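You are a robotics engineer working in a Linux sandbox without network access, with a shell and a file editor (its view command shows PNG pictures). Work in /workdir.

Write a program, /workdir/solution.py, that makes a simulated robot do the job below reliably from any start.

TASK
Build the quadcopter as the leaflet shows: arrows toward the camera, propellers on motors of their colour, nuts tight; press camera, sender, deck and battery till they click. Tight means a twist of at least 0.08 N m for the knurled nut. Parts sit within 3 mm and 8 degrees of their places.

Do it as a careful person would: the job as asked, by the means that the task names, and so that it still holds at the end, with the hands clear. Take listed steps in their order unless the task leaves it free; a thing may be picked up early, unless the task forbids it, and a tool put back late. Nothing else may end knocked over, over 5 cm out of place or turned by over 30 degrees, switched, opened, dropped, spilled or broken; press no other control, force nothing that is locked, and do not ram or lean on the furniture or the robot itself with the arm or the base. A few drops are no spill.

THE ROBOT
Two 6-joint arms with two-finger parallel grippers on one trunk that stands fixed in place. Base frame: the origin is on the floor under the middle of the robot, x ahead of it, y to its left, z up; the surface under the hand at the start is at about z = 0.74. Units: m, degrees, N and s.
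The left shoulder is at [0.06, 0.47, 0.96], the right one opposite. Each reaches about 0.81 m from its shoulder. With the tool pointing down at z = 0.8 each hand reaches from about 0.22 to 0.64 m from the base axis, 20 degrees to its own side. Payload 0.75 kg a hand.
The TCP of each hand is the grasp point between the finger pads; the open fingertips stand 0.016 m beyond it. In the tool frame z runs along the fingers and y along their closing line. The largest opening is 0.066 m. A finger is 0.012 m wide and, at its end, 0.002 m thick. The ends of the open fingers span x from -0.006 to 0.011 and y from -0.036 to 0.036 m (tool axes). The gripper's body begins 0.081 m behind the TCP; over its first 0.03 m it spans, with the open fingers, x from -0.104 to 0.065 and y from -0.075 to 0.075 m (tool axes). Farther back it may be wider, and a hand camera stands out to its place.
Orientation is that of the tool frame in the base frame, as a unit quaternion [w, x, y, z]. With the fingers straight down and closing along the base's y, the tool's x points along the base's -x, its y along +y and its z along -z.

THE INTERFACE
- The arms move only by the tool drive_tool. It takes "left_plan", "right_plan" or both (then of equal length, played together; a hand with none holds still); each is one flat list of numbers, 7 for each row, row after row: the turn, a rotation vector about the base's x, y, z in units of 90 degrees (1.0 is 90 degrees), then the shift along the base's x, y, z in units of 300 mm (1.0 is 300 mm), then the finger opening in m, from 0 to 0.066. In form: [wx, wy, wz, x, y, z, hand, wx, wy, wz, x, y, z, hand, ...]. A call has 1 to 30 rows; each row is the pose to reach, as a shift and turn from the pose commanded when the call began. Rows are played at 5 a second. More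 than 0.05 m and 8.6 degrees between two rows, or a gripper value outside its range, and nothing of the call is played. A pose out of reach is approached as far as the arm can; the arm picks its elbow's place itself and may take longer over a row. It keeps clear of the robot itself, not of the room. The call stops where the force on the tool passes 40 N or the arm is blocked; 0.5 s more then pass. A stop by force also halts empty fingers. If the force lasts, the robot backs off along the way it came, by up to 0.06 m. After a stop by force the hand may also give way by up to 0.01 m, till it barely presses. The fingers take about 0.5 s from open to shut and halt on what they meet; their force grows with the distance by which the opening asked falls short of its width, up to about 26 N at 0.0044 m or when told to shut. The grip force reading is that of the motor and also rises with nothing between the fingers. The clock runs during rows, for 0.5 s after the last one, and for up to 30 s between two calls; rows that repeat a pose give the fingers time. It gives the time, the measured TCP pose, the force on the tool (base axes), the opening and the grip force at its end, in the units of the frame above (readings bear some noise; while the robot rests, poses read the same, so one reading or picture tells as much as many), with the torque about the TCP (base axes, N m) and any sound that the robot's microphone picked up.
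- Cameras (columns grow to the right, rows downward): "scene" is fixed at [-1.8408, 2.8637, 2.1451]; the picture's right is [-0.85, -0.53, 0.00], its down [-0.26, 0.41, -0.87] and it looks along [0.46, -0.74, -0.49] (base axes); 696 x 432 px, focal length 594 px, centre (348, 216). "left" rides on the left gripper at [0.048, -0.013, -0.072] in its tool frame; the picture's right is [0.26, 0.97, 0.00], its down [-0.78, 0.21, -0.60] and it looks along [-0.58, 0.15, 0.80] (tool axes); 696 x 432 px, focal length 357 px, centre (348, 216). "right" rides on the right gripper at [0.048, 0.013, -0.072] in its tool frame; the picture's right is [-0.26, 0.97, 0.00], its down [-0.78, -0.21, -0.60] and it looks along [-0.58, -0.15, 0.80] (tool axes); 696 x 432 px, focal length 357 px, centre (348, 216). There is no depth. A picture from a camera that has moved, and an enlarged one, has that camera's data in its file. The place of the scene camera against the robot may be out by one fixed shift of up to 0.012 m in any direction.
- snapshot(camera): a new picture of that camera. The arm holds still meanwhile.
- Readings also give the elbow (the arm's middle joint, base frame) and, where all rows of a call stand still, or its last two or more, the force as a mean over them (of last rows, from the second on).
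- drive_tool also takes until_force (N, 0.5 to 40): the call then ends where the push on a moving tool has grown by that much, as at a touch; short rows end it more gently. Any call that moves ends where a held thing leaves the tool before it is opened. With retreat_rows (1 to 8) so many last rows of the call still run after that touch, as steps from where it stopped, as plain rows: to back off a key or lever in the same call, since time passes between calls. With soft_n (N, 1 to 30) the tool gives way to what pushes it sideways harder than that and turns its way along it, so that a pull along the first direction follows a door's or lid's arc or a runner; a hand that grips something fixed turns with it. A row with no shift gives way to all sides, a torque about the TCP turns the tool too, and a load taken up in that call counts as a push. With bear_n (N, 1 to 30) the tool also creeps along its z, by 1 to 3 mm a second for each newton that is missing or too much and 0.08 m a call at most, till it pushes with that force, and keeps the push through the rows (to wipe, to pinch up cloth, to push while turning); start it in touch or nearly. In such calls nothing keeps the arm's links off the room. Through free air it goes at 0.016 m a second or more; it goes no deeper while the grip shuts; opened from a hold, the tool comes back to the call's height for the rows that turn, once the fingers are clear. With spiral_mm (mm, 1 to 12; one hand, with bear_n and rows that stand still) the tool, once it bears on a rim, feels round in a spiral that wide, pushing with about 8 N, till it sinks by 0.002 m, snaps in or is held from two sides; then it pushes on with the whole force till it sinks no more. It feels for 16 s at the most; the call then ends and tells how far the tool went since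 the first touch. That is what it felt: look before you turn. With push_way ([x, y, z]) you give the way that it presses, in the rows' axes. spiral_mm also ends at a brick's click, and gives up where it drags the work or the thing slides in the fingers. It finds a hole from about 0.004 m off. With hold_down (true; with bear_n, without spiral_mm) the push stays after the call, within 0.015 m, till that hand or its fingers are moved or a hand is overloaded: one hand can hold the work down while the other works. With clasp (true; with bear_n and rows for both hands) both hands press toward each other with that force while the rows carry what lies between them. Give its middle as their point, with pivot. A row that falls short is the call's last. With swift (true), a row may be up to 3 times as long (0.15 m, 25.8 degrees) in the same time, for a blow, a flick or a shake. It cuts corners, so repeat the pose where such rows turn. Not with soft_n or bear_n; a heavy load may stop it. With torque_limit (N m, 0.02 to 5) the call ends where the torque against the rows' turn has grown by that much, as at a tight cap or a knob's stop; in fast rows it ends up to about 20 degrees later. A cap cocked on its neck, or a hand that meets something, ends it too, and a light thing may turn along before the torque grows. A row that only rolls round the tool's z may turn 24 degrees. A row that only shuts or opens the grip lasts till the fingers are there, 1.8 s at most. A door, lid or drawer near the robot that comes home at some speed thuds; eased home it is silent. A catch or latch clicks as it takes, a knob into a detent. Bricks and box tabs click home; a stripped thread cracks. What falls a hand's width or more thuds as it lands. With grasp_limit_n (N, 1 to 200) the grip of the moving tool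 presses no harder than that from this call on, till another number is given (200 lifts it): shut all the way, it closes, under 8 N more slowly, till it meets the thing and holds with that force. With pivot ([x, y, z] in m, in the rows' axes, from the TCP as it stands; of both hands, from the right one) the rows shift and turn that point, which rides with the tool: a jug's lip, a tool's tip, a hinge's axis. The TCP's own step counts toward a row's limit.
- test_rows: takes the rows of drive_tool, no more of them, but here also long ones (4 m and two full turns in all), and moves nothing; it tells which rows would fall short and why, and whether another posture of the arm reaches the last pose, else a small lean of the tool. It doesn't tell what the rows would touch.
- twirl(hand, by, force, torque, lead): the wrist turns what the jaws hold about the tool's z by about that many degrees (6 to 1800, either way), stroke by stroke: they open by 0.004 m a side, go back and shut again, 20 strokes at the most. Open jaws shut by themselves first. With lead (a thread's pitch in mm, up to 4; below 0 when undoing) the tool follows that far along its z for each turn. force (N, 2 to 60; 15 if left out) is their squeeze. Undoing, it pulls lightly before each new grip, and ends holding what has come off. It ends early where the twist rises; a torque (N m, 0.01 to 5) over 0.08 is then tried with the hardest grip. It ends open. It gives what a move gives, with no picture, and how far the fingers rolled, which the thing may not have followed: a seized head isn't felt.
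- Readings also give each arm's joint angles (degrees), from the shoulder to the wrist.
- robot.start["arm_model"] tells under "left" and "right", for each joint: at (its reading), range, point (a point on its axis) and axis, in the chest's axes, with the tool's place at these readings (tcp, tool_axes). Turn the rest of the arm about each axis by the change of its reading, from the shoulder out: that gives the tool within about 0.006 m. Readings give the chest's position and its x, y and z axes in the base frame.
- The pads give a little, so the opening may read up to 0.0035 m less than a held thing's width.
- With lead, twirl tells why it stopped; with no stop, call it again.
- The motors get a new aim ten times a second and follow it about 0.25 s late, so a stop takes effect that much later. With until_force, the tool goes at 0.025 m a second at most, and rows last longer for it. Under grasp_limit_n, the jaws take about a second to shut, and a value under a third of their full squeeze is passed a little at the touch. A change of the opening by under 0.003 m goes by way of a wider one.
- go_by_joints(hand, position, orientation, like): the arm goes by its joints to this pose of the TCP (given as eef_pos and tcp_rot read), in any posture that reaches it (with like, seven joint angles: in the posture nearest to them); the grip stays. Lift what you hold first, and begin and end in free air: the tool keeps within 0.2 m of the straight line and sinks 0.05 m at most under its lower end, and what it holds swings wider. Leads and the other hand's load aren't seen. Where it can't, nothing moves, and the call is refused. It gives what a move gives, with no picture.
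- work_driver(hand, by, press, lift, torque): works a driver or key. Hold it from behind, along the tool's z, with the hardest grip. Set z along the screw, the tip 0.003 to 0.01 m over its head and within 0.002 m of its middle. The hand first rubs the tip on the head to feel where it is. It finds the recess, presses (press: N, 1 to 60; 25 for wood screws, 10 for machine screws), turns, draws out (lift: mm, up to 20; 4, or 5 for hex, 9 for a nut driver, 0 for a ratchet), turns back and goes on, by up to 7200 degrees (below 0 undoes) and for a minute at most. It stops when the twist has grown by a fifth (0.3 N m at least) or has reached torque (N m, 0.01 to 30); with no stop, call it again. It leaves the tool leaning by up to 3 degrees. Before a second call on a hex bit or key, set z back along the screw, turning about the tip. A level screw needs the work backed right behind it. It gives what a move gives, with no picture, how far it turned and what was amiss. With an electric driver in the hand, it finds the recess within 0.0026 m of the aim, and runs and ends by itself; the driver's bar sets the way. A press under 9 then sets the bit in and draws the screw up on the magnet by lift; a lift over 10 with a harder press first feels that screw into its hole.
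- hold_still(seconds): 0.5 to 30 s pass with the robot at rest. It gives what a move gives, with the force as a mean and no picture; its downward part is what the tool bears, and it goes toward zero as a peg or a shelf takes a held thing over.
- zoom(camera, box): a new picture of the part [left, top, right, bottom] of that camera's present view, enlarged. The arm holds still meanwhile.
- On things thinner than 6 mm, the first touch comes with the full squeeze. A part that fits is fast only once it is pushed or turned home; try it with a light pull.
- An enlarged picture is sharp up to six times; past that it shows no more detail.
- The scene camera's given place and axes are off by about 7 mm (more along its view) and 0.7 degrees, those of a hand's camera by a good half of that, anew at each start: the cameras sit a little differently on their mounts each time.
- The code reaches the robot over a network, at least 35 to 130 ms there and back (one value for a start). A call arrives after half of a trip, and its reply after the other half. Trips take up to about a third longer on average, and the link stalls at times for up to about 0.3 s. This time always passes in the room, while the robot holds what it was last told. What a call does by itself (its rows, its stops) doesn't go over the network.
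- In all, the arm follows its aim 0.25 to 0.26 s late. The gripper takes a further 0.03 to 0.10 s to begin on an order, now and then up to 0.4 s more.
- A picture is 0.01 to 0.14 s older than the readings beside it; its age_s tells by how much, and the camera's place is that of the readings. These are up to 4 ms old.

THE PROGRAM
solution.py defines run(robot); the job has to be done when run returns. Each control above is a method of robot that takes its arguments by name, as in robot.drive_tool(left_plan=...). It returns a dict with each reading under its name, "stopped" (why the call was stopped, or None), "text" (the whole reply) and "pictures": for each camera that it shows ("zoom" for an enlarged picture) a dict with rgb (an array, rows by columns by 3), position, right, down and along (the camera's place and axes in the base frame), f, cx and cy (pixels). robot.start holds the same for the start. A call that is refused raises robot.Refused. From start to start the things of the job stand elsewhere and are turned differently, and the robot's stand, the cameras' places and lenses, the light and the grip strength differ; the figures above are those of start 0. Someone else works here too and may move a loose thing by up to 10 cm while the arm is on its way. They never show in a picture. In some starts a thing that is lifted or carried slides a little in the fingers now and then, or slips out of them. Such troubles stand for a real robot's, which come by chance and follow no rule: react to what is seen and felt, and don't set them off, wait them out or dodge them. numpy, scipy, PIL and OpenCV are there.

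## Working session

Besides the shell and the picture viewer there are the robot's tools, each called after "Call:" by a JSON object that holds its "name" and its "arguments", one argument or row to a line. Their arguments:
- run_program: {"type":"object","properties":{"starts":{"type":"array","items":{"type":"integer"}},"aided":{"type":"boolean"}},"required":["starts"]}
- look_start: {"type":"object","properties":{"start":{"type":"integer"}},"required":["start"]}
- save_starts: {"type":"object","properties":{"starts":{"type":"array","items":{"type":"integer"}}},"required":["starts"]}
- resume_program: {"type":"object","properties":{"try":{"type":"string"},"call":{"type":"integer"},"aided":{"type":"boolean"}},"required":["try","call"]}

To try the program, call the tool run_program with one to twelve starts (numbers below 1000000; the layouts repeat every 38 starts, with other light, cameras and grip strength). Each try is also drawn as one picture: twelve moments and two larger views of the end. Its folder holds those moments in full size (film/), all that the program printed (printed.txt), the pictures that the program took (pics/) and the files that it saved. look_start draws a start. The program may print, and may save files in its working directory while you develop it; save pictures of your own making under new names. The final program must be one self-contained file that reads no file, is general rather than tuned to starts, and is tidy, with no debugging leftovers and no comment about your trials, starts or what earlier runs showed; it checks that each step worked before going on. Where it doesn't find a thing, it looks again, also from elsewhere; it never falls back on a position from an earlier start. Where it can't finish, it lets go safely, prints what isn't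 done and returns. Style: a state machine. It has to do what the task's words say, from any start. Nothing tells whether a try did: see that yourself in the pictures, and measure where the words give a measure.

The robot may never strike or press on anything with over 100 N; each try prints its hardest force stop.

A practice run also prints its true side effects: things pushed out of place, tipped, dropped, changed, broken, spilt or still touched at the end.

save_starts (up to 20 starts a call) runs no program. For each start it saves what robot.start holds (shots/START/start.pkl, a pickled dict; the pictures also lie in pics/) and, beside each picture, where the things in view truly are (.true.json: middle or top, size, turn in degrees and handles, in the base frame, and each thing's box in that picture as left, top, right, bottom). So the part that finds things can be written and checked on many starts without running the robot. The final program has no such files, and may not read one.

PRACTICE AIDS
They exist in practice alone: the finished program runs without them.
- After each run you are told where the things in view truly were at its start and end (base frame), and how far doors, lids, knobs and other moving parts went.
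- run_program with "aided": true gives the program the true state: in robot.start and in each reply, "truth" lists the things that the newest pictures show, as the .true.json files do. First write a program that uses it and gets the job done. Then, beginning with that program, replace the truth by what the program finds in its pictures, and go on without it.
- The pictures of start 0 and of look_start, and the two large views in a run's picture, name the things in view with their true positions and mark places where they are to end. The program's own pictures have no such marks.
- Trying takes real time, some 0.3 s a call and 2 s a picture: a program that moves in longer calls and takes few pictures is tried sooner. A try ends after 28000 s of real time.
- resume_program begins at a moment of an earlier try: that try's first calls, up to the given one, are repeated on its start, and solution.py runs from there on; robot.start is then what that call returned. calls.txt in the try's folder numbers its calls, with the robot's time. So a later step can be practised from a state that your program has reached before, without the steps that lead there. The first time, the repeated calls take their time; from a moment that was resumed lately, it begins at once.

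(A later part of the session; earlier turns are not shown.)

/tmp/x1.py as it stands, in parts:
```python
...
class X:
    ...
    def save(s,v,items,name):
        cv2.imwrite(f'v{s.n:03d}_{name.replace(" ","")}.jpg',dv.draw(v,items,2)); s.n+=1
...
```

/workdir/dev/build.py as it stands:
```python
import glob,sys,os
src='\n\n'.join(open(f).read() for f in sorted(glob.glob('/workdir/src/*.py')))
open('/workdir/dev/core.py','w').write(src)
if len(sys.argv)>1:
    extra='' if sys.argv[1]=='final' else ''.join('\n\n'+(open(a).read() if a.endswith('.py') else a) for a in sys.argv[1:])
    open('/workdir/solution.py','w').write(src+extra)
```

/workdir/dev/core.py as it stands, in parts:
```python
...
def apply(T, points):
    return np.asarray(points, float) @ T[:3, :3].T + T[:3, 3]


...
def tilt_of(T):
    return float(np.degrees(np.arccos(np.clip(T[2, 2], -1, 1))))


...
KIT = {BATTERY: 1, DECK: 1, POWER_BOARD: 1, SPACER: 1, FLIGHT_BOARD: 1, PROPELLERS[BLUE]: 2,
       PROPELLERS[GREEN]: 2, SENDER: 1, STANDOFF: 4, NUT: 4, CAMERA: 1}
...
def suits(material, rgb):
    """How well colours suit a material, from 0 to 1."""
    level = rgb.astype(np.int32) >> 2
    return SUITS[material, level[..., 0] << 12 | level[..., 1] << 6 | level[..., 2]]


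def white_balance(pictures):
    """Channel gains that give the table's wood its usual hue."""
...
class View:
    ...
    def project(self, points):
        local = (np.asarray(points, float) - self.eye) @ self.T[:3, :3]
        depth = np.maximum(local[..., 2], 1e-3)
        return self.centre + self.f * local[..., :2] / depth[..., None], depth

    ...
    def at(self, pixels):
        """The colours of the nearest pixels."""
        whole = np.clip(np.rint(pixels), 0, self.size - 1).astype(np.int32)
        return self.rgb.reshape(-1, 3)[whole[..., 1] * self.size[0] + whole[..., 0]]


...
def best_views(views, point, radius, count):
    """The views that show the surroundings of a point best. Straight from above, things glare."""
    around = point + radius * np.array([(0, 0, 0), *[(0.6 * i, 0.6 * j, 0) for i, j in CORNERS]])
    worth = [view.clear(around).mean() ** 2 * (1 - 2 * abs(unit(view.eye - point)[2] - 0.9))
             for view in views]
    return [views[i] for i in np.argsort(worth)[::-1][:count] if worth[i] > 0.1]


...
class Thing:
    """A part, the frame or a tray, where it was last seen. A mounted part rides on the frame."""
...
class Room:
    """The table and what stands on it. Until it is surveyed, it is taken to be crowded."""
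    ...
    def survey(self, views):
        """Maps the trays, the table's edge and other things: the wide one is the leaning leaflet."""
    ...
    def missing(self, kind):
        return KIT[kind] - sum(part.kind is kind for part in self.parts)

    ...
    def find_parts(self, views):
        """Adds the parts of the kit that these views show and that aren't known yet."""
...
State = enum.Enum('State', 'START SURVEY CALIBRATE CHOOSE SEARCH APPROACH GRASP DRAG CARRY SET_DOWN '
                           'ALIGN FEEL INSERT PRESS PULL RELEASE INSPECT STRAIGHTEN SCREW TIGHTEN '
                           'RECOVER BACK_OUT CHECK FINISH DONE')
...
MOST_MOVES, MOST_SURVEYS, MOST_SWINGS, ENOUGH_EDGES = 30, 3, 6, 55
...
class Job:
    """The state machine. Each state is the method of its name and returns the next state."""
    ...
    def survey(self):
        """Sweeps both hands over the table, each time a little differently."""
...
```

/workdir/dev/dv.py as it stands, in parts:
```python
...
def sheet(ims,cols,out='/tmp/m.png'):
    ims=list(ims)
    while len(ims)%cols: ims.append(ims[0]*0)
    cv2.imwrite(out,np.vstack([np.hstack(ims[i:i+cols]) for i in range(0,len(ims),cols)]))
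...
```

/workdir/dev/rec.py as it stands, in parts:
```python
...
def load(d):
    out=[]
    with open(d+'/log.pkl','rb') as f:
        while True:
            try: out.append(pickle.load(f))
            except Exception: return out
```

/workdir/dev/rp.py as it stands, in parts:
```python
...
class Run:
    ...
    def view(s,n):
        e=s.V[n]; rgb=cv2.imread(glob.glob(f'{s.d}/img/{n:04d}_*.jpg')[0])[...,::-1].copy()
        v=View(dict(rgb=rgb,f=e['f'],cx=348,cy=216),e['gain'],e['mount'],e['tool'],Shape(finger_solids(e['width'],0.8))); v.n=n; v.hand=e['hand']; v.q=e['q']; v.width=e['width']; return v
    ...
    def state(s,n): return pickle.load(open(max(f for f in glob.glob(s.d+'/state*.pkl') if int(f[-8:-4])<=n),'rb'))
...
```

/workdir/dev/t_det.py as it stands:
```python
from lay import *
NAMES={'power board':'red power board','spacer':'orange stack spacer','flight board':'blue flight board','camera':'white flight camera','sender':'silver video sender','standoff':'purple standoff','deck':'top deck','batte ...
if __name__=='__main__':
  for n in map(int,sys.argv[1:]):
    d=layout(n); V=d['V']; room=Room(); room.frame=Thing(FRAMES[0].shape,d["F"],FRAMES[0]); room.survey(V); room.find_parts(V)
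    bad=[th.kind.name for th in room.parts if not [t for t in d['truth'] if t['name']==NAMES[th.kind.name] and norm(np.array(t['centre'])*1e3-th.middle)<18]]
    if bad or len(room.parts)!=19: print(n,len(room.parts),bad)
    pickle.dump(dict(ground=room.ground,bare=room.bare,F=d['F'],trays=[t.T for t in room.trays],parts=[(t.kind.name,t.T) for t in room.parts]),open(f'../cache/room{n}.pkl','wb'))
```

```bash
cd /workdir/dev; grep -v "^     " ../runs/033_start202/out.txt | cut -c1-210 | head -8; cat rp.py | head -50 | cut -c1-260; ls; 
```

```text
#1 start 0s
#5 survey 7s
#50 calibrate 65s
   offsets [-0.   0.1 -0.3 -0.1  1.3  0.7] [-0.5 -0.3  0.2  0.9  1.  -0.9] [0.9 0.8 0.8 0.5 0.7 0.8 0.9 0.8 0.9 0.9 0.8 0.9 0.7 0.9 0.9 0.9 0.7 0.9 0.8 0.9 0.8] missing ['spacer', 'green propeller']
#75 survey 253s
#120 choose 336s
MOVE frame right cost 11.7 tilt 0 0 gaps 13.0 13.0 from [472.2 -59.8 740. ] to [380. -12. 740.] spot
#120 approach 337s
"""replay helpers. CLI: rp.py run cols size n[:name]... -> /tmp/m.png (name: crop round that fit; '-' no overlay)"""
from dv import *
KINDS={k.name:k for k in [*KIT,FRAMES[0]]}
class Run:
    def __init__(s,d):
        s.d=d if d[0]=='/' else '/workdir/runs/'+d; s.V={}; s.fits=[]; s.mis=[]
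        with open(s.d+'/fits.pkl','rb') as f:
            while True:
                try: e=pickle.load(f)
                except Exception: break
                if 'view' in e: s.V[e['view']]=e
                elif 'fit' in e: s.fits.append(e)
                else: s.mis.append(e)
        s._log=None; s.kinds=dict(KINDS)
        f=[f for f in s.fits if f['fit']=='frame' and f['q']>0.3]
        if f: f=f[0]; s.kinds['frame']=max(FRAMES,key=lambda k:refine(k.shape,f['T'],[s.view(f['views'][0])],f['T'],f['cov'],rounds=((3,1,1),)).quality)
    @property
    def log(s):
        s._log=s._log or load(s.d); return s._log
    def view(s,n):
        e=s.V[n]; rgb=cv2.imread(glob.glob(f'{s.d}/img/{n:04d}_*.jpg')[0])[...,::-1].copy()
        v=View(dict(rgb=rgb,f=e['f'],cx=348,cy=216),e['gain'],e['mount'],e['tool'],Shape(finger_solids(e['width'],0.8))); v.n=n; v.hand=e['hand']; v.q=e['q']; v.width=e['width']; return v
    def others(s,f): return [(s.kinds[a].shape,T) for a,T in f['others']]
    def at(s,n,name=None): return [f for f in s.fits if f['views'][0]==n and (not name or name in f['fit'])]
    def state(s,n): return pickle.load(open(max(f for f in glob.glob(s.d+'/state*.pkl') if int(f[-8:-4])<=n),'rb'))
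    def show(s,n,name=None,size=400,overlay=True):
        v=s.view(n); fs=list({f['fit']:f for f in s.at(n,name)}.values()); k=3 if name else 2
        im=cv2.resize(v.rgb[...,::-1],None,fx=k,fy=k,interpolation=cv2.INTER_CUBIC); allp=[]
        for f in fs:
            sh=s.kinds[f['fit']].shape; o=Outline(sh,f['T'],v,s.others(f),most=2000); allp.append(v.project(apply(f['T'],sh.corners))[0]*k)
            if len(o.points)<2 or not overlay: continue
            o.measure(f['T'],3); m,w,_=o.residuals(f['T'],0.8); P=(o.place(f['T'])[0]+0.5)*k-0.5
            for p,ww in zip(P,w/o.weight): cv2.circle(im,(int(p[0]*16),int(p[1]*16)),12 if name else 22,(255,255,0) if ww>0.3 else (255,0,255),-1,cv2.LINE_AA,4)
        if name:
            P=np.concatenate(allp); c=(P.min(0)+P.max(0))/2; z=max(P.max(0)-P.min(0))*1.3+60
            im=cv2.warpAffine(im,np.array([[size/z,0,size/2-c[0]*size/z],[0,size/z,size/2-c[1]*size/z]]),(size,size),flags=cv2.INTER_AREA)
        else: im=cv2.resize(im,(size,size*432//696),interpolation=cv2.INTER_AREA)
        return label(im,f"{n} {s.V[n]['tag']} "+' '.join(f"{f['fit'][:5]} {f['q']:.2f}/{f['support']:.0f}" for f in fs))
if __name__=='__main__':
    r=Run(sys.argv[1]); ims=[]
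    for a in sys.argv[4:]:
        n,_,name=a.strip('-').partition(':'); ims.append(r.show(max(k for k in r.V if k<=int(n) and (not name or r.at(k,name))),name,int(sys.argv[3]),a[-1]!='-'))
    sheet(ims,int(sys.argv[2]))
__pycache__
brief.sh
build.py
cases.py
cl.py
core.py
dbg.py
dv.py
ed.py
exp.py
exp_survey.py
fs.py
harness.py
kin.py
lay.py
mf.py
models.py
mont.py
multi.py
nutset.py
parts.py
rec.py
rel.py
rp.py
seg.py
sm.py
t_a.py
t_band.py
t_bat.py
t_depth.py
t_det.py
t_det2.py
t_det_sum.py
t_fing.py
t_flip.py
t_fric.py
t_grip.py
t_heard.py
t_hyp.py
t_ins.py
t_lost.py
t_lp.py
t_map.py
t_miss.py
t_mnt.py
t_mount2.py
t_mount3.py
t_mount4.py
t_moved.py
t_nut.py
t_nut2.py
t_plan.py
t_pull.py
t_q.py
t_rank.py
t_re.py
t_re2.py
t_screw.py
t_see.py
t_show.py
t_side.py
t_sink.py
t_small.py
t_stop.py
t_thr.py
t_tilt.py
t_tub.py
t_tub2.py
t_turn.py
t_why.py
t_wide.py
t_x.py
tn.py
tr.py
unused.py
```

```bash
cd /workdir/dev; cat > t_sv.py <<'EOF'
"""t_sv.py RUN_startS [kind]: redo first survey's find_parts, list every fit"""
from rp import *
import core,time
def survey_room(r):
    st=pickle.load(open(min(glob.glob(r.d+'/state*.pkl')),'rb'))
    last=max(n for n,e in r.V.items() if e['tag']=='calibrate')
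    V=[r.view(n) for n in sorted(r.V) if n<=last]
    room=Room(); k=r.kinds['frame']; room.frame=Thing(k.shape,st['F'],k); room.survey(V)
    return room,V,st
if __name__=='__main__':
    r=Run(sys.argv[1]); room,V,st=survey_room(r)
    fp=core.fit_part
    def fp2(kind,point,marked,views):
        f=fp(kind,point,marked,views)
        if len(sys.argv)<3 or any(a in kind.name for a in sys.argv[2:]): print(kind.name,marked,point.round(),'->',apply(f.T,kind.shape.middle).round(),f'q{f.quality:.2f} s{f.support:.0f} m{f.merit:.2f} tilt {tilt_of(f.T):.0f}')
        return f
    core.fit_part=fp2; t=time.time(); room.find_parts(V); print('missing',[k.name for k in KIT if room.missing(k)],round(time.time()-t))
    print('gain',[e[2].round(2).tolist() for e in st['arms'].values()])
EOF
python t_sv.py 033_start202 deck spacer green 2>&1 | head -70
```

```text
deck True [395. 430. 748.] -> [389. 432. 739.] q0.37 s494 m0.71 tilt 155
deck True [389. 425. 742.] -> [389. 432. 739.] q0.39 s524 m0.75 tilt 156
deck True [580. -35. 756.] -> [575. -34. 759.] q0.08 s147 m0.00 tilt 167
deck True [463.  34. 756.] -> [454.  35. 751.] q0.05 s98 m0.00 tilt 178
deck True [ 658. -318.  756.] -> [ 645. -314.  752.] q0.10 s260 m0.00 tilt 3
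deck True [ 527. -560.  756.] -> [ 533. -561.  751.] q0.06 s154 m0.00 tilt 2
deck True [609. -10. 756.] -> [611.  -4. 761.] q0.05 s82 m0.00 tilt 176
deck True [ 592. -227.  756.] -> [ 599. -227.  757.] q0.05 s83 m0.00 tilt 179
deck True [598. -52. 756.] -> [585. -53. 758.] q0.06 s97 m0.00 tilt 170
deck False [338. 166. 754.] -> [327. 161. 750.] q0.12 s170 m0.08 tilt 174
deck False [374. 170. 754.] -> [383. 170. 753.] q0.17 s274 m0.04 tilt 175
deck False [482. 150. 754.] -> [482. 145. 753.] q0.07 s106 m0.02 tilt 167
deck False [ 542. -410.  754.] -> [ 556. -411.  747.] q0.25 s275 m0.12 tilt 162
deck False [414. 406. 750.] -> [406. 404. 744.] q0.08 s123 m0.03 tilt 172
deck False [478. 170. 754.] -> [471. 169. 748.] q0.13 s219 m0.04 tilt 172
deck False [374. 150. 754.] -> [383. 158. 750.] q0.16 s263 m0.04 tilt 176
deck False [ 474. -406.  754.] -> [ 489. -413.  741.] q0.21 s324 m0.11 tilt 174
deck False [342. 146. 754.] -> [348. 152. 762.] q0.23 s337 m0.10 tilt 163
deck False [350. 182. 754.] -> [355. 170. 752.] q0.15 s230 m0.05 tilt 176
deck False [626.  94. 750.] -> [625.  89. 749.] q0.13 s201 m0.03 tilt 171
spacer True [407. -61. 754.] -> [408. -60. 748.] q0.13 s168 m0.02 tilt 0
spacer True [ 577. -102.  772.] -> [ 570. -107.  771.] q0.01 s11 m0.00 tilt 0
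spacer True [ 526. -134.  766.] -> [ 523. -128.  756.] q0.03 s45 m0.00 tilt 0
spacer True [374. -78. 806.] -> [382. -82. 806.] q0.04 s62 m0.00 tilt 0
spacer True [429. 175. 744.] -> [422. 166. 745.] q0.08 s107 m0.00 tilt 0
spacer True [417. 163. 756.] -> [418. 160. 754.] q0.10 s133 m0.00 tilt 0
spacer True [582. -94. 760.] -> [584. -97. 760.] q0.00 s3 m0.00 tilt 0
spacer True [423. 417. 750.] -> [429. 411. 753.] q0.09 s125 m0.01 tilt 0
spacer True [356. 450. 750.] -> [364. 443. 746.] q0.15 s104 m0.11 tilt 0
spacer True [296. -27. 750.] -> [294. -28. 750.] q0.00 s3 m0.00 tilt 0
spacer True [ 723. -295.  750.] -> [ 723. -295.  750.] q0.00 s3 m0.00 tilt 0
spacer True [ 733. -286.  750.] -> [ 732. -288.  750.] q0.00 s3 m0.00 tilt 0
spacer True [ 649. -525.  750.] -> [ 644. -528.  748.] q0.01 s8 m0.00 tilt 0
spacer True [ 463. -184.  750.] -> [ 462. -186.  751.] q0.00 s4 m0.00 tilt 0
spacer True [ 480. -151.  750.] -> [ 483. -151.  749.] q0.00 s3 m0.00 tilt 0
spacer True [487.  53. 750.] -> [488.  54. 750.] q0.00 s2 m0.00 tilt 0
spacer True [583.  70. 750.] -> [587.  71. 756.] q0.01 s15 m0.00 tilt 0
spacer True [585. -50. 750.] -> [583. -48. 749.] q0.00 s3 m0.00 tilt 0
spacer True [429. 155. 750.] -> [425. 162. 740.] q0.08 s104 m0.00 tilt 0
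spacer True [498.  39. 750.] -> [504.  36. 751.] q0.00 s3 m0.00 tilt 0
green propeller True [ 412. -405.  756.] -> [ 411. -406.  756.] q0.66 s919 m2.51 tilt 0
green propeller True [ 478. -405.  756.] -> [ 478. -406.  756.] q0.66 s828 m2.53 tilt 0
missing ['spacer', 'blue propeller'] 97
gain [[0.99, 1.0, 1.05], [1.0, 1.0, 1.06]]
```

```bash
cd /workdir/dev; cat > t_col.py <<'EOF'
from t_sv import *
r=Run(sys.argv[1]); st=r.state(200); V=[r.view(n) for n in sorted(r.V) if n<75]
ims=[]
def hsv(c): return cv2.cvtColor(np.float32(c)[None,None]/255,cv2.COLOR_RGB2HSV)[0,0].round(2).tolist()
p=np.array([428,165,756.])
for v in best_views(V,p,30,8):
    px=v.project(p+[[14,0,0],[0,14,0],[-14,0,0],[0,-14,0]])[0]; c=np.median(v.at(px),0)
    rgb=v.rgb.reshape(-1,3)[::7]; w=rgb[suits(WOOD,rgb)>.5]; 
    print(v.n,c,hsv(c),round(float(suits(ORANGE,c)),2),'wood',np.median(w,0),hsv(np.median(w,0)),'p90',np.percentile(w,90,axis=0),'orange share',(suits(ORANGE,w)>.5).mean().round(2))
    if len(ims)<6: ims+=[cv2.resize(v.rgb[...,::-1],(520,323)),cv2.resize(cv2.cvtColor(np.uint8(255*suits(ORANGE,v.rgb)),cv2.COLOR_GRAY2BGR),(520,323))]
sheet(ims,2)
EOF
python t_col.py 033_start202 | cut -c1-250 | sed 's/\(\.[0-9][0-9]\)[0-9]*/\1/g' | head
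```

```text
18 [252.  220.5 181.5] [33.18, 0.28, 0.99] 0.0 wood [247. 192. 126.] [32.72, 0.49, 0.97] p90 [252. 212. 151.] orange share 0.01
26 [252.  213.5 168. ] [32.5, 0.33, 0.99] 0.0 wood [250. 196. 130.] [33.0, 0.47, 0.98] p90 [252. 219. 158.] orange share 0.0
16 [231.  185.  147.5] [26.95, 0.36, 0.91] 0.0 wood [218. 166. 107.] [31.88, 0.50, 0.85] p90 [228. 181. 123.] orange share 0.0
20 [252.  204.  160.5] [28.52, 0.36, 0.99] 0.0 wood [235. 180. 117.] [32.02, 0.5, 0.92] p90 [252. 215. 157.] orange share 0.01
49 [253.  188.5 141.5] [25.29, 0.43, 0.99] 0.16 wood [252. 196. 134.] [31.53, 0.46, 0.99] p90 [254. 221. 163.] orange share 0.0
55 [249.  177.  128.5] [24.14, 0.47, 0.98] 0.53 wood [239. 182. 125.] [30.0, 0.47, 0.93] p90 [254. 220. 163.] orange share 0.01
47 [230.5 164.  118. ] [24.53, 0.49, 0.89] 0.33 wood [214. 164. 112.] [30.59, 0.47, 0.83] p90 [236. 203. 151.] orange share 0.0
66 [248. 188. 141.] [26.36, 0.43, 0.97] 0.07 wood [234. 186. 130.] [32.31, 0.43, 0.92] p90 [248. 214. 158.] orange share 0.01
```

View /tmp/m.png

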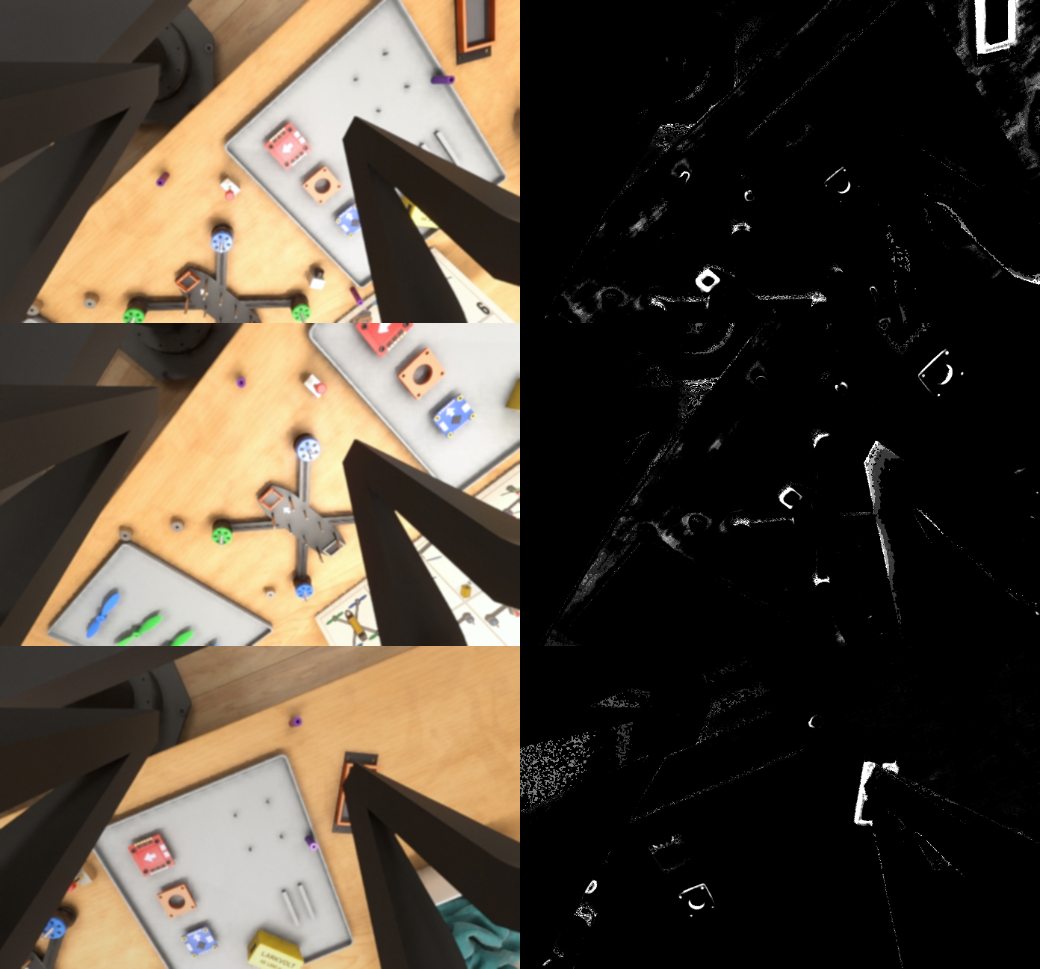

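Call:
{"name": "save_starts", "arguments": {
  "starts": [202,1000,1001,1002,1003,1004,1005,1006,1007,1008,1009,1010,1011,1012,1013,1014,1015,1016,1017,1018]
}}

```text
shots/202: start.pkl, pics/000_scene.true.json, pics/000_right.true.json, pics/000_left.true.json
shots/1000: start.pkl, pics/000_scene.true.json, pics/000_right.true.json, pics/000_left.true.json
shots/1001: start.pkl, pics/000_scene.true.json, pics/000_right.true.json, pics/000_left.true.json
shots/1002: start.pkl, pics/000_scene.true.json, pics/000_right.true.json, pics/000_left.true.json
shots/1003: start.pkl, pics/000_scene.true.json, pics/000_right.true.json, pics/000_left.true.json
shots/1004: start.pkl, pics/000_scene.true.json, pics/000_right.true.json, pics/000_left.true.json
shots/1005: start.pkl, pics/000_scene.true.json, pics/000_right.true.json, pics/000_left.true.json
shots/1006: start.pkl, pics/000_scene.true.json, pics/000_right.true.json, pics/000_left.true.json
shots/1007: start.pkl, pics/000_scene.true.json, pics/000_right.true.json, pics/000_left.true.json
shots/1008: start.pkl, pics/000_scene.true.json, pics/000_right.true.json, pics/000_left.true.json
shots/1009: start.pkl, pics/000_scene.true.json, pics/000_right.true.json, pics/000_left.true.json
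shots/1010: start.pkl, pics/000_scene.true.json, pics/000_right.true.json, pics/000_left.true.json
shots/1011: start.pkl, pics/000_scene.true.json, pics/000_right.true.json, pics/000_left.true.json
shots/1012: start.pkl, pics/000_scene.true.json, pics/000_right.true.json, pics/000_left.true.json
shots/1013: start.pkl, pics/000_scene.true.json, pics/000_right.true.json, pics/000_left.true.json
shots/1014: start.pkl, pics/000_scene.true.json, pics/000_right.true.json, pics/000_left.true.json
shots/1015: start.pkl, pics/000_scene.true.json, pics/000_right.true.json, pics/000_left.true.json
shots/1016: start.pkl, pics/000_scene.true.json, pics/000_right.true.json, pics/000_left.true.json
shots/1017: start.pkl, pics/000_scene.true.json, pics/000_right.true.json, pics/000_left.true.json
shots/1018: start.pkl, pics/000_scene.true.json, pics/000_right.true.json, pics/000_left.true.json
```

```bash
cd /workdir; ls shots | wc -l; ls shots/1000 shots/1000/pics
```

```text
60
shots/1000:
pics
start.pkl

shots/1000/pics:
000_left.json
000_left.png
000_left.true.json
000_right.json
000_right.png
000_right.true.json
000_scene.json
000_scene.png
000_scene.true.json
```

Call:
{"name": "save_starts", "arguments": {
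  "starts": [1019,1020,1021,1022,1023,1024,1025,1026,1027,1028,1029,1030,1031,1032,1033,1034,1035,1036,1037,1038]
}}

```text
shots/1019: start.pkl, pics/000_scene.true.json, pics/000_right.true.json, pics/000_left.true.json
shots/1020: start.pkl, pics/000_scene.true.json, pics/000_right.true.json, pics/000_left.true.json
shots/1021: start.pkl, pics/000_scene.true.json, pics/000_right.true.json, pics/000_left.true.json
shots/1022: start.pkl, pics/000_scene.true.json, pics/000_right.true.json, pics/000_left.true.json
shots/1023: start.pkl, pics/000_scene.true.json, pics/000_right.true.json, pics/000_left.true.json
shots/1024: start.pkl, pics/000_scene.true.json, pics/000_right.true.json, pics/000_left.true.json
shots/1025: start.pkl, pics/000_scene.true.json, pics/000_right.true.json, pics/000_left.true.json
shots/1026: start.pkl, pics/000_scene.true.json, pics/000_right.true.json, pics/000_left.true.json
shots/1027: start.pkl, pics/000_scene.true.json, pics/000_right.true.json, pics/000_left.true.json
shots/1028: start.pkl, pics/000_scene.true.json, pics/000_right.true.json, pics/000_left.true.json
shots/1029: start.pkl, pics/000_scene.true.json, pics/000_right.true.json, pics/000_left.true.json
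shots/1030: start.pkl, pics/000_scene.true.json, pics/000_right.true.json, pics/000_left.true.json
shots/1031: start.pkl, pics/000_scene.true.json, pics/000_right.true.json, pics/000_left.true.json
shots/1032: start.pkl, pics/000_scene.true.json, pics/000_right.true.json, pics/000_left.true.json
shots/1033: start.pkl, pics/000_scene.true.json, pics/000_right.true.json, pics/000_left.true.json
shots/1034: start.pkl, pics/000_scene.true.json, pics/000_right.true.json, pics/000_left.true.json
shots/1035: start.pkl, pics/000_scene.true.json, pics/000_right.true.json, pics/000_left.true.json
shots/1036: start.pkl, pics/000_scene.true.json, pics/000_right.true.json, pics/000_left.true.json
shots/1037: start.pkl, pics/000_scene.true.json, pics/000_right.true.json, pics/000_left.true.json
shots/1038: start.pkl, pics/000_scene.true.json, pics/000_right.true.json, pics/000_left.true.json
```

Call:
{"name": "save_starts", "arguments": {
  "starts": [1039,1040,1041,1042,1043,1044,1045,1046,1047,1048,1049,1050,1051,1052,1053,1054,1055,1056,1057,1058]
}}

```text
shots/1039: start.pkl, pics/000_scene.true.json, pics/000_right.true.json, pics/000_left.true.json
shots/1040: start.pkl, pics/000_scene.true.json, pics/000_right.true.json, pics/000_left.true.json
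shots/1041: start.pkl, pics/000_scene.true.json, pics/000_right.true.json, pics/000_left.true.json
shots/1042: start.pkl, pics/000_scene.true.json, pics/000_right.true.json, pics/000_left.true.json
shots/1043: start.pkl, pics/000_scene.true.json, pics/000_right.true.json, pics/000_left.true.json
shots/1044: start.pkl, pics/000_scene.true.json, pics/000_right.true.json, pics/000_left.true.json
shots/1045: start.pkl, pics/000_scene.true.json, pics/000_right.true.json, pics/000_left.true.json
shots/1046: start.pkl, pics/000_scene.true.json, pics/000_right.true.json, pics/000_left.true.json
shots/1047: start.pkl, pics/000_scene.true.json, pics/000_right.true.json, pics/000_left.true.json
shots/1048: start.pkl, pics/000_scene.true.json, pics/000_right.true.json, pics/000_left.true.json
shots/1049: start.pkl, pics/000_scene.true.json, pics/000_right.true.json, pics/000_left.true.json
shots/1050: start.pkl, pics/000_scene.true.json, pics/000_right.true.json, pics/000_left.true.json
shots/1051: start.pkl, pics/000_scene.true.json, pics/000_right.true.json, pics/000_left.true.json
shots/1052: start.pkl, pics/000_scene.true.json, pics/000_right.true.json, pics/000_left.true.json
shots/1053: start.pkl, pics/000_scene.true.json, pics/000_right.true.json, pics/000_left.true.json
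shots/1054: start.pkl, pics/000_scene.true.json, pics/000_right.true.json, pics/000_left.true.json
shots/1055: start.pkl, pics/000_scene.true.json, pics/000_right.true.json, pics/000_left.true.json
shots/1056: start.pkl, pics/000_scene.true.json, pics/000_right.true.json, pics/000_left.true.json
shots/1057: start.pkl, pics/000_scene.true.json, pics/000_right.true.json, pics/000_left.true.json
shots/1058: start.pkl, pics/000_scene.true.json, pics/000_right.true.json, pics/000_left.true.json
```

Call:
{"name": "save_starts", "arguments": {
  "starts": [1059,1060,1061,1062,1063,1064,1065,1066,1067,1068,1069,1070,1071,1072,1073,1074,1075,1076,1077,1078]
}}

```text
shots/1059: start.pkl, pics/000_scene.true.json, pics/000_right.true.json, pics/000_left.true.json
shots/1060: start.pkl, pics/000_scene.true.json, pics/000_right.true.json, pics/000_left.true.json
shots/1061: start.pkl, pics/000_scene.true.json, pics/000_right.true.json, pics/000_left.true.json
shots/1062: start.pkl, pics/000_scene.true.json, pics/000_right.true.json, pics/000_left.true.json
shots/1063: start.pkl, pics/000_scene.true.json, pics/000_right.true.json, pics/000_left.true.json
shots/1064: start.pkl, pics/000_scene.true.json, pics/000_right.true.json, pics/000_left.true.json
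shots/1065: start.pkl, pics/000_scene.true.json, pics/000_right.true.json, pics/000_left.true.json
shots/1066: start.pkl, pics/000_scene.true.json, pics/000_right.true.json, pics/000_left.true.json
shots/1067: start.pkl, pics/000_scene.true.json, pics/000_right.true.json, pics/000_left.true.json
shots/1068: start.pkl, pics/000_scene.true.json, pics/000_right.true.json, pics/000_left.true.json
shots/1069: start.pkl, pics/000_scene.true.json, pics/000_right.true.json, pics/000_left.true.json
shots/1070: start.pkl, pics/000_scene.true.json, pics/000_right.true.json, pics/000_left.true.json
shots/1071: start.pkl, pics/000_scene.true.json, pics/000_right.true.json, pics/000_left.true.json
shots/1072: start.pkl, pics/000_scene.true.json, pics/000_right.true.json, pics/000_left.true.json
shots/1073: start.pkl, pics/000_scene.true.json, pics/000_right.true.json, pics/000_left.true.json
shots/1074: start.pkl, pics/000_scene.true.json, pics/000_right.true.json, pics/000_left.true.json
shots/1075: start.pkl, pics/000_scene.true.json, pics/000_right.true.json, pics/000_left.true.json
shots/1076: start.pkl, pics/000_scene.true.json, pics/000_right.true.json, pics/000_left.true.json
shots/1077: start.pkl, pics/000_scene.true.json, pics/000_right.true.json, pics/000_left.true.json
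shots/1078: start.pkl, pics/000_scene.true.json, pics/000_right.true.json, pics/000_left.true.json
```

Call:
{"name": "save_starts", "arguments": {
  "starts": [1079,1080,1081,1082,1083,1084,1085,1086,1087,1088,1089,1090,1091,1092,1093,1094,1095,1096,1097,1098]
}}

```text
shots/1079: start.pkl, pics/000_scene.true.json, pics/000_right.true.json, pics/000_left.true.json
shots/1080: start.pkl, pics/000_scene.true.json, pics/000_right.true.json, pics/000_left.true.json
shots/1081: start.pkl, pics/000_scene.true.json, pics/000_right.true.json, pics/000_left.true.json
shots/1082: start.pkl, pics/000_scene.true.json, pics/000_right.true.json, pics/000_left.true.json
shots/1083: start.pkl, pics/000_scene.true.json, pics/000_right.true.json, pics/000_left.true.json
shots/1084: start.pkl, pics/000_scene.true.json, pics/000_right.true.json, pics/000_left.true.json
shots/1085: start.pkl, pics/000_scene.true.json, pics/000_right.true.json, pics/000_left.true.json
shots/1086: start.pkl, pics/000_scene.true.json, pics/000_right.true.json, pics/000_left.true.json
shots/1087: start.pkl, pics/000_scene.true.json, pics/000_right.true.json, pics/000_left.true.json
shots/1088: start.pkl, pics/000_scene.true.json, pics/000_right.true.json, pics/000_left.true.json
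shots/1089: start.pkl, pics/000_scene.true.json, pics/000_right.true.json, pics/000_left.true.json
shots/1090: start.pkl, pics/000_scene.true.json, pics/000_right.true.json, pics/000_left.true.json
shots/1091: start.pkl, pics/000_scene.true.json, pics/000_right.true.json, pics/000_left.true.json
shots/1092: start.pkl, pics/000_scene.true.json, pics/000_right.true.json, pics/000_left.true.json
shots/1093: start.pkl, pics/000_scene.true.json, pics/000_right.true.json, pics/000_left.true.json
shots/1094: start.pkl, pics/000_scene.true.json, pics/000_right.true.json, pics/000_left.true.json
shots/1095: start.pkl, pics/000_scene.true.json, pics/000_right.true.json, pics/000_left.true.json
shots/1096: start.pkl, pics/000_scene.true.json, pics/000_right.true.json, pics/000_left.true.json
shots/1097: start.pkl, pics/000_scene.true.json, pics/000_right.true.json, pics/000_left.true.json
shots/1098: start.pkl, pics/000_scene.true.json, pics/000_right.true.json, pics/000_left.true.json
```

```bash
cd /workdir/dev; cat > t_light.py <<'EOF'
from dv import *
import os
rows=[]
for d in glob.glob('/workdir/shots/*'):
    n=int(os.path.basename(d)); row=[n]
    for cam in('left','right','scene'):
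        im=cv2.imread(f'{d}/pics/000_{cam}.png')[...,::-1]; b=cv2.GaussianBlur(im,(0,0),1.5); w=suits(WOOD,b)>.5
        if cam=='scene': row+=[np.median(im[...,1])]; continue
        w&=b[...,0]>110
        g=white_balance([im]); noise=np.median(np.abs(np.float32(im)-b)[w])*1.48
        gr=cv2.morphologyEx(im[...,1].copy(),cv2.MORPH_GRADIENT,np.ones((2,2))).astype(float); big=cv2.morphologyEx(im[...,1].copy(),cv2.MORPH_GRADIENT,np.ones((9,9))).astype(float)
        sharp=np.percentile((gr/(big+1))[big>90],90)
        row+=[np.percentile(b[w][:,1],75),g[0]/g[2],noise,sharp]
    rows.append(row)
R=np.array(rows); np.save('/tmp/light.npy',R)
names=['Lbright','Lcast','Lnoise','Lsharp','Rbright','Rcast','Rnoise','Rsharp','scene']
for k,nm in enumerate(names,1):
    o=np.argsort(R[:,k]); f=lambda i:f'{R[i,0]:.0f}:{R[i,k]:.3g}'
    print(nm,'low',*map(f,o[:4]),'| med',f'{np.median(R[:,k]):.3g}','| high',*map(f,o[-7:]),'| 202:',f'{R[R[:,0]==202,k][0]:.3g}')
EOF
python t_light.py | head -12
```

```text
Lbright low 1018:129 4:131 1036:134 1002:135 | med 165 | high 1048:203 1096:203 1031:203 202:205 8:205 1066:205 1011:214 | 202: 205
Lcast low 1070:0.819 1033:0.872 1038:0.884 1036:0.889 | med 0.991 | high 1050:1.16 32:1.16 14:1.16 6:1.18 1052:1.18 1089:1.21 1034:1.27 | 202: 0.944
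Lnoise low 1096:1.48 3:1.48 1039:1.48 1009:1.48 | med 1.48 | high 1045:2.96 32:2.96 1091:2.96 1017:2.96 38:2.96 1081:2.96 1094:2.96 | 202: 1.48
Lsharp low 202:0.391 1003:0.397 1079:0.398 28:0.402 | med 0.558 | high 1091:0.654 1005:0.654 1071:0.655 38:0.663 17:0.667 1007:0.668 1078:0.678 | 202: 0.391
Rbright low 1068:120 19:121 1030:123 3:123 | med 161 | high 1073:205 202:206 1080:208 1014:208 24:209 1017:210 1063:211 | 202: 206
Rcast low 1070:0.802 34:0.817 22:0.847 1008:0.849 | med 0.98 | high 0:1.12 1089:1.13 7:1.14 1042:1.14 1018:1.14 1024:1.18 33:1.18 | 202: 0.942
Rnoise low 1039:1.48 1095:1.48 1073:1.48 39:1.48 | med 1.48 | high 32:2.96 1075:2.96 1091:2.96 1036:2.96 1066:2.96 1017:2.96 28:2.96 | 202: 1.48
Rsharp low 1085:0.39 1080:0.391 1019:0.394 1093:0.4 | med 0.552 | high 32:0.661 21:0.664 1084:0.665 1061:0.667 1045:0.667 2:0.67 1075:0.674 | 202: 0.496
scene low 36:96 23:98 5:105 1050:109 | med 148 | high 1062:182 7:184 1079:185 1059:187 1026:187 1069:192 1084:196 | 202: 140
```

```bash
cd /workdir/dev; cat > survey_only.py <<'EOF'
def PATCH(job,robot):
    Room.find_parts=lambda s,v:None
    Room.missing=lambda s,k:0
    job.moves=MOST_MOVES
    Job.finish=lambda s:State.DONE
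EOF
python build.py dbg.py survey_only.py; sed -n 1,25p lay.py | cut -c1-240; sed -n 1,30p t_det2.py | cut -c1-240
```

```text
from dv import *
def rundir(n): return [d for d in glob.glob(f'/workdir/runs/01[6-9]_start{n}')][0]
def truths(L):
    out=[]
    for e in L:
        for t in e['r'].get('truth',[]):
            if 'centre' in t and not any(o['name']==t['name'] and norm(np.subtract(o['centre'],t['centre']))<.004 for o in out): out.append(t)
    return out
def cache(n):
    run=rundir(n); R=FakeRobot(run); arms={h:Arm(R,h) for h in HANDS}; C=Calibration(arms); S=list(shots(run)); info=[]
    for h,a in arms.items():
        a.mount=find_mount(h,R.start['pictures'][h])[1]; a.gain=white_balance([R.start['pictures'][h]['rgb']])
    for e,h,r in S:
        a=arms[h]; a.read(r); v=View(pic(e),a.gain,a.mount,a.tool,Shape(finger_solids(66,.8))); v.hand,v.q=h,a.q
        f,sw=find_frame(v,spread(3,10,50,10))
        if f.quality<.3 and e['tag']=='calib': f=locate(FRAMES[0].shape,[C.place()],[v],spread(2,3,10,5),15)
        if f.quality>.3:
            if not C.places: C.new_place(f.T)
            C.add(v,f); C.solve()
        info.append((list(e['r']['pictures'].values())[0],h,a.q,e['tag'],f.quality))
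    d=dict(views=info,arms={h:(a.offsets,a.mount,a.gain) for h,a in arms.items()},F=C.place(),truth=truths(load(run)),misses=np.array(C.misses))
    pickle.dump(d,open(f'/workdir/cache/{n}.pkl','wb')); return d
def layout(n,views=True):
    d=pickle.load(open(f'/workdir/cache/{n}.pkl','rb')); V=[]; fing=Shape(finger_solids(66,.8))
    for p,h,q,tag,_ in d['views'] if views else []:
"""re-detect only the parts that were tilted in the cache (or named kinds); report tilts against truth"""
from t_plan import *
from t_det import NAMES
for n in [int(a) for a in sys.argv[1:] if a.isdigit()]:
    room=mkroom(n); names=[a for a in sys.argv[1:] if not a.isdigit()]
    room.parts=[p for p in room.parts if tilt_of(p.T)<7 and not any(a in p.kind.name for a in names)]; k=len(room.parts)
    if k==19: continue
    d=layout(n); room.find_parts(d['V']); out=[]
    for th in room.parts[k:]:
        t=[t.get('tilt',0) for t in d['truth'] if t['name']==NAMES[th.kind.name] and norm(np.array(t['centre'])*1e3-th.middle)<18]
        if not t or abs(t[0]-tilt_of(th.T))>5: out.append(f'{th.kind.name} {tilt_of(th.T):.0f} true {t}')
    if out or len(room.parts)!=19: print(n,len(room.parts),*out,flush=True)
    pickle.dump(dict(ground=room.ground,bare=room.bare,F=d['F'],trays=[t.T for t in room.trays],parts=[(t.kind.name,t.T) for t in room.parts]),open(f'../cache/room{n}.pkl','wb'))
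```

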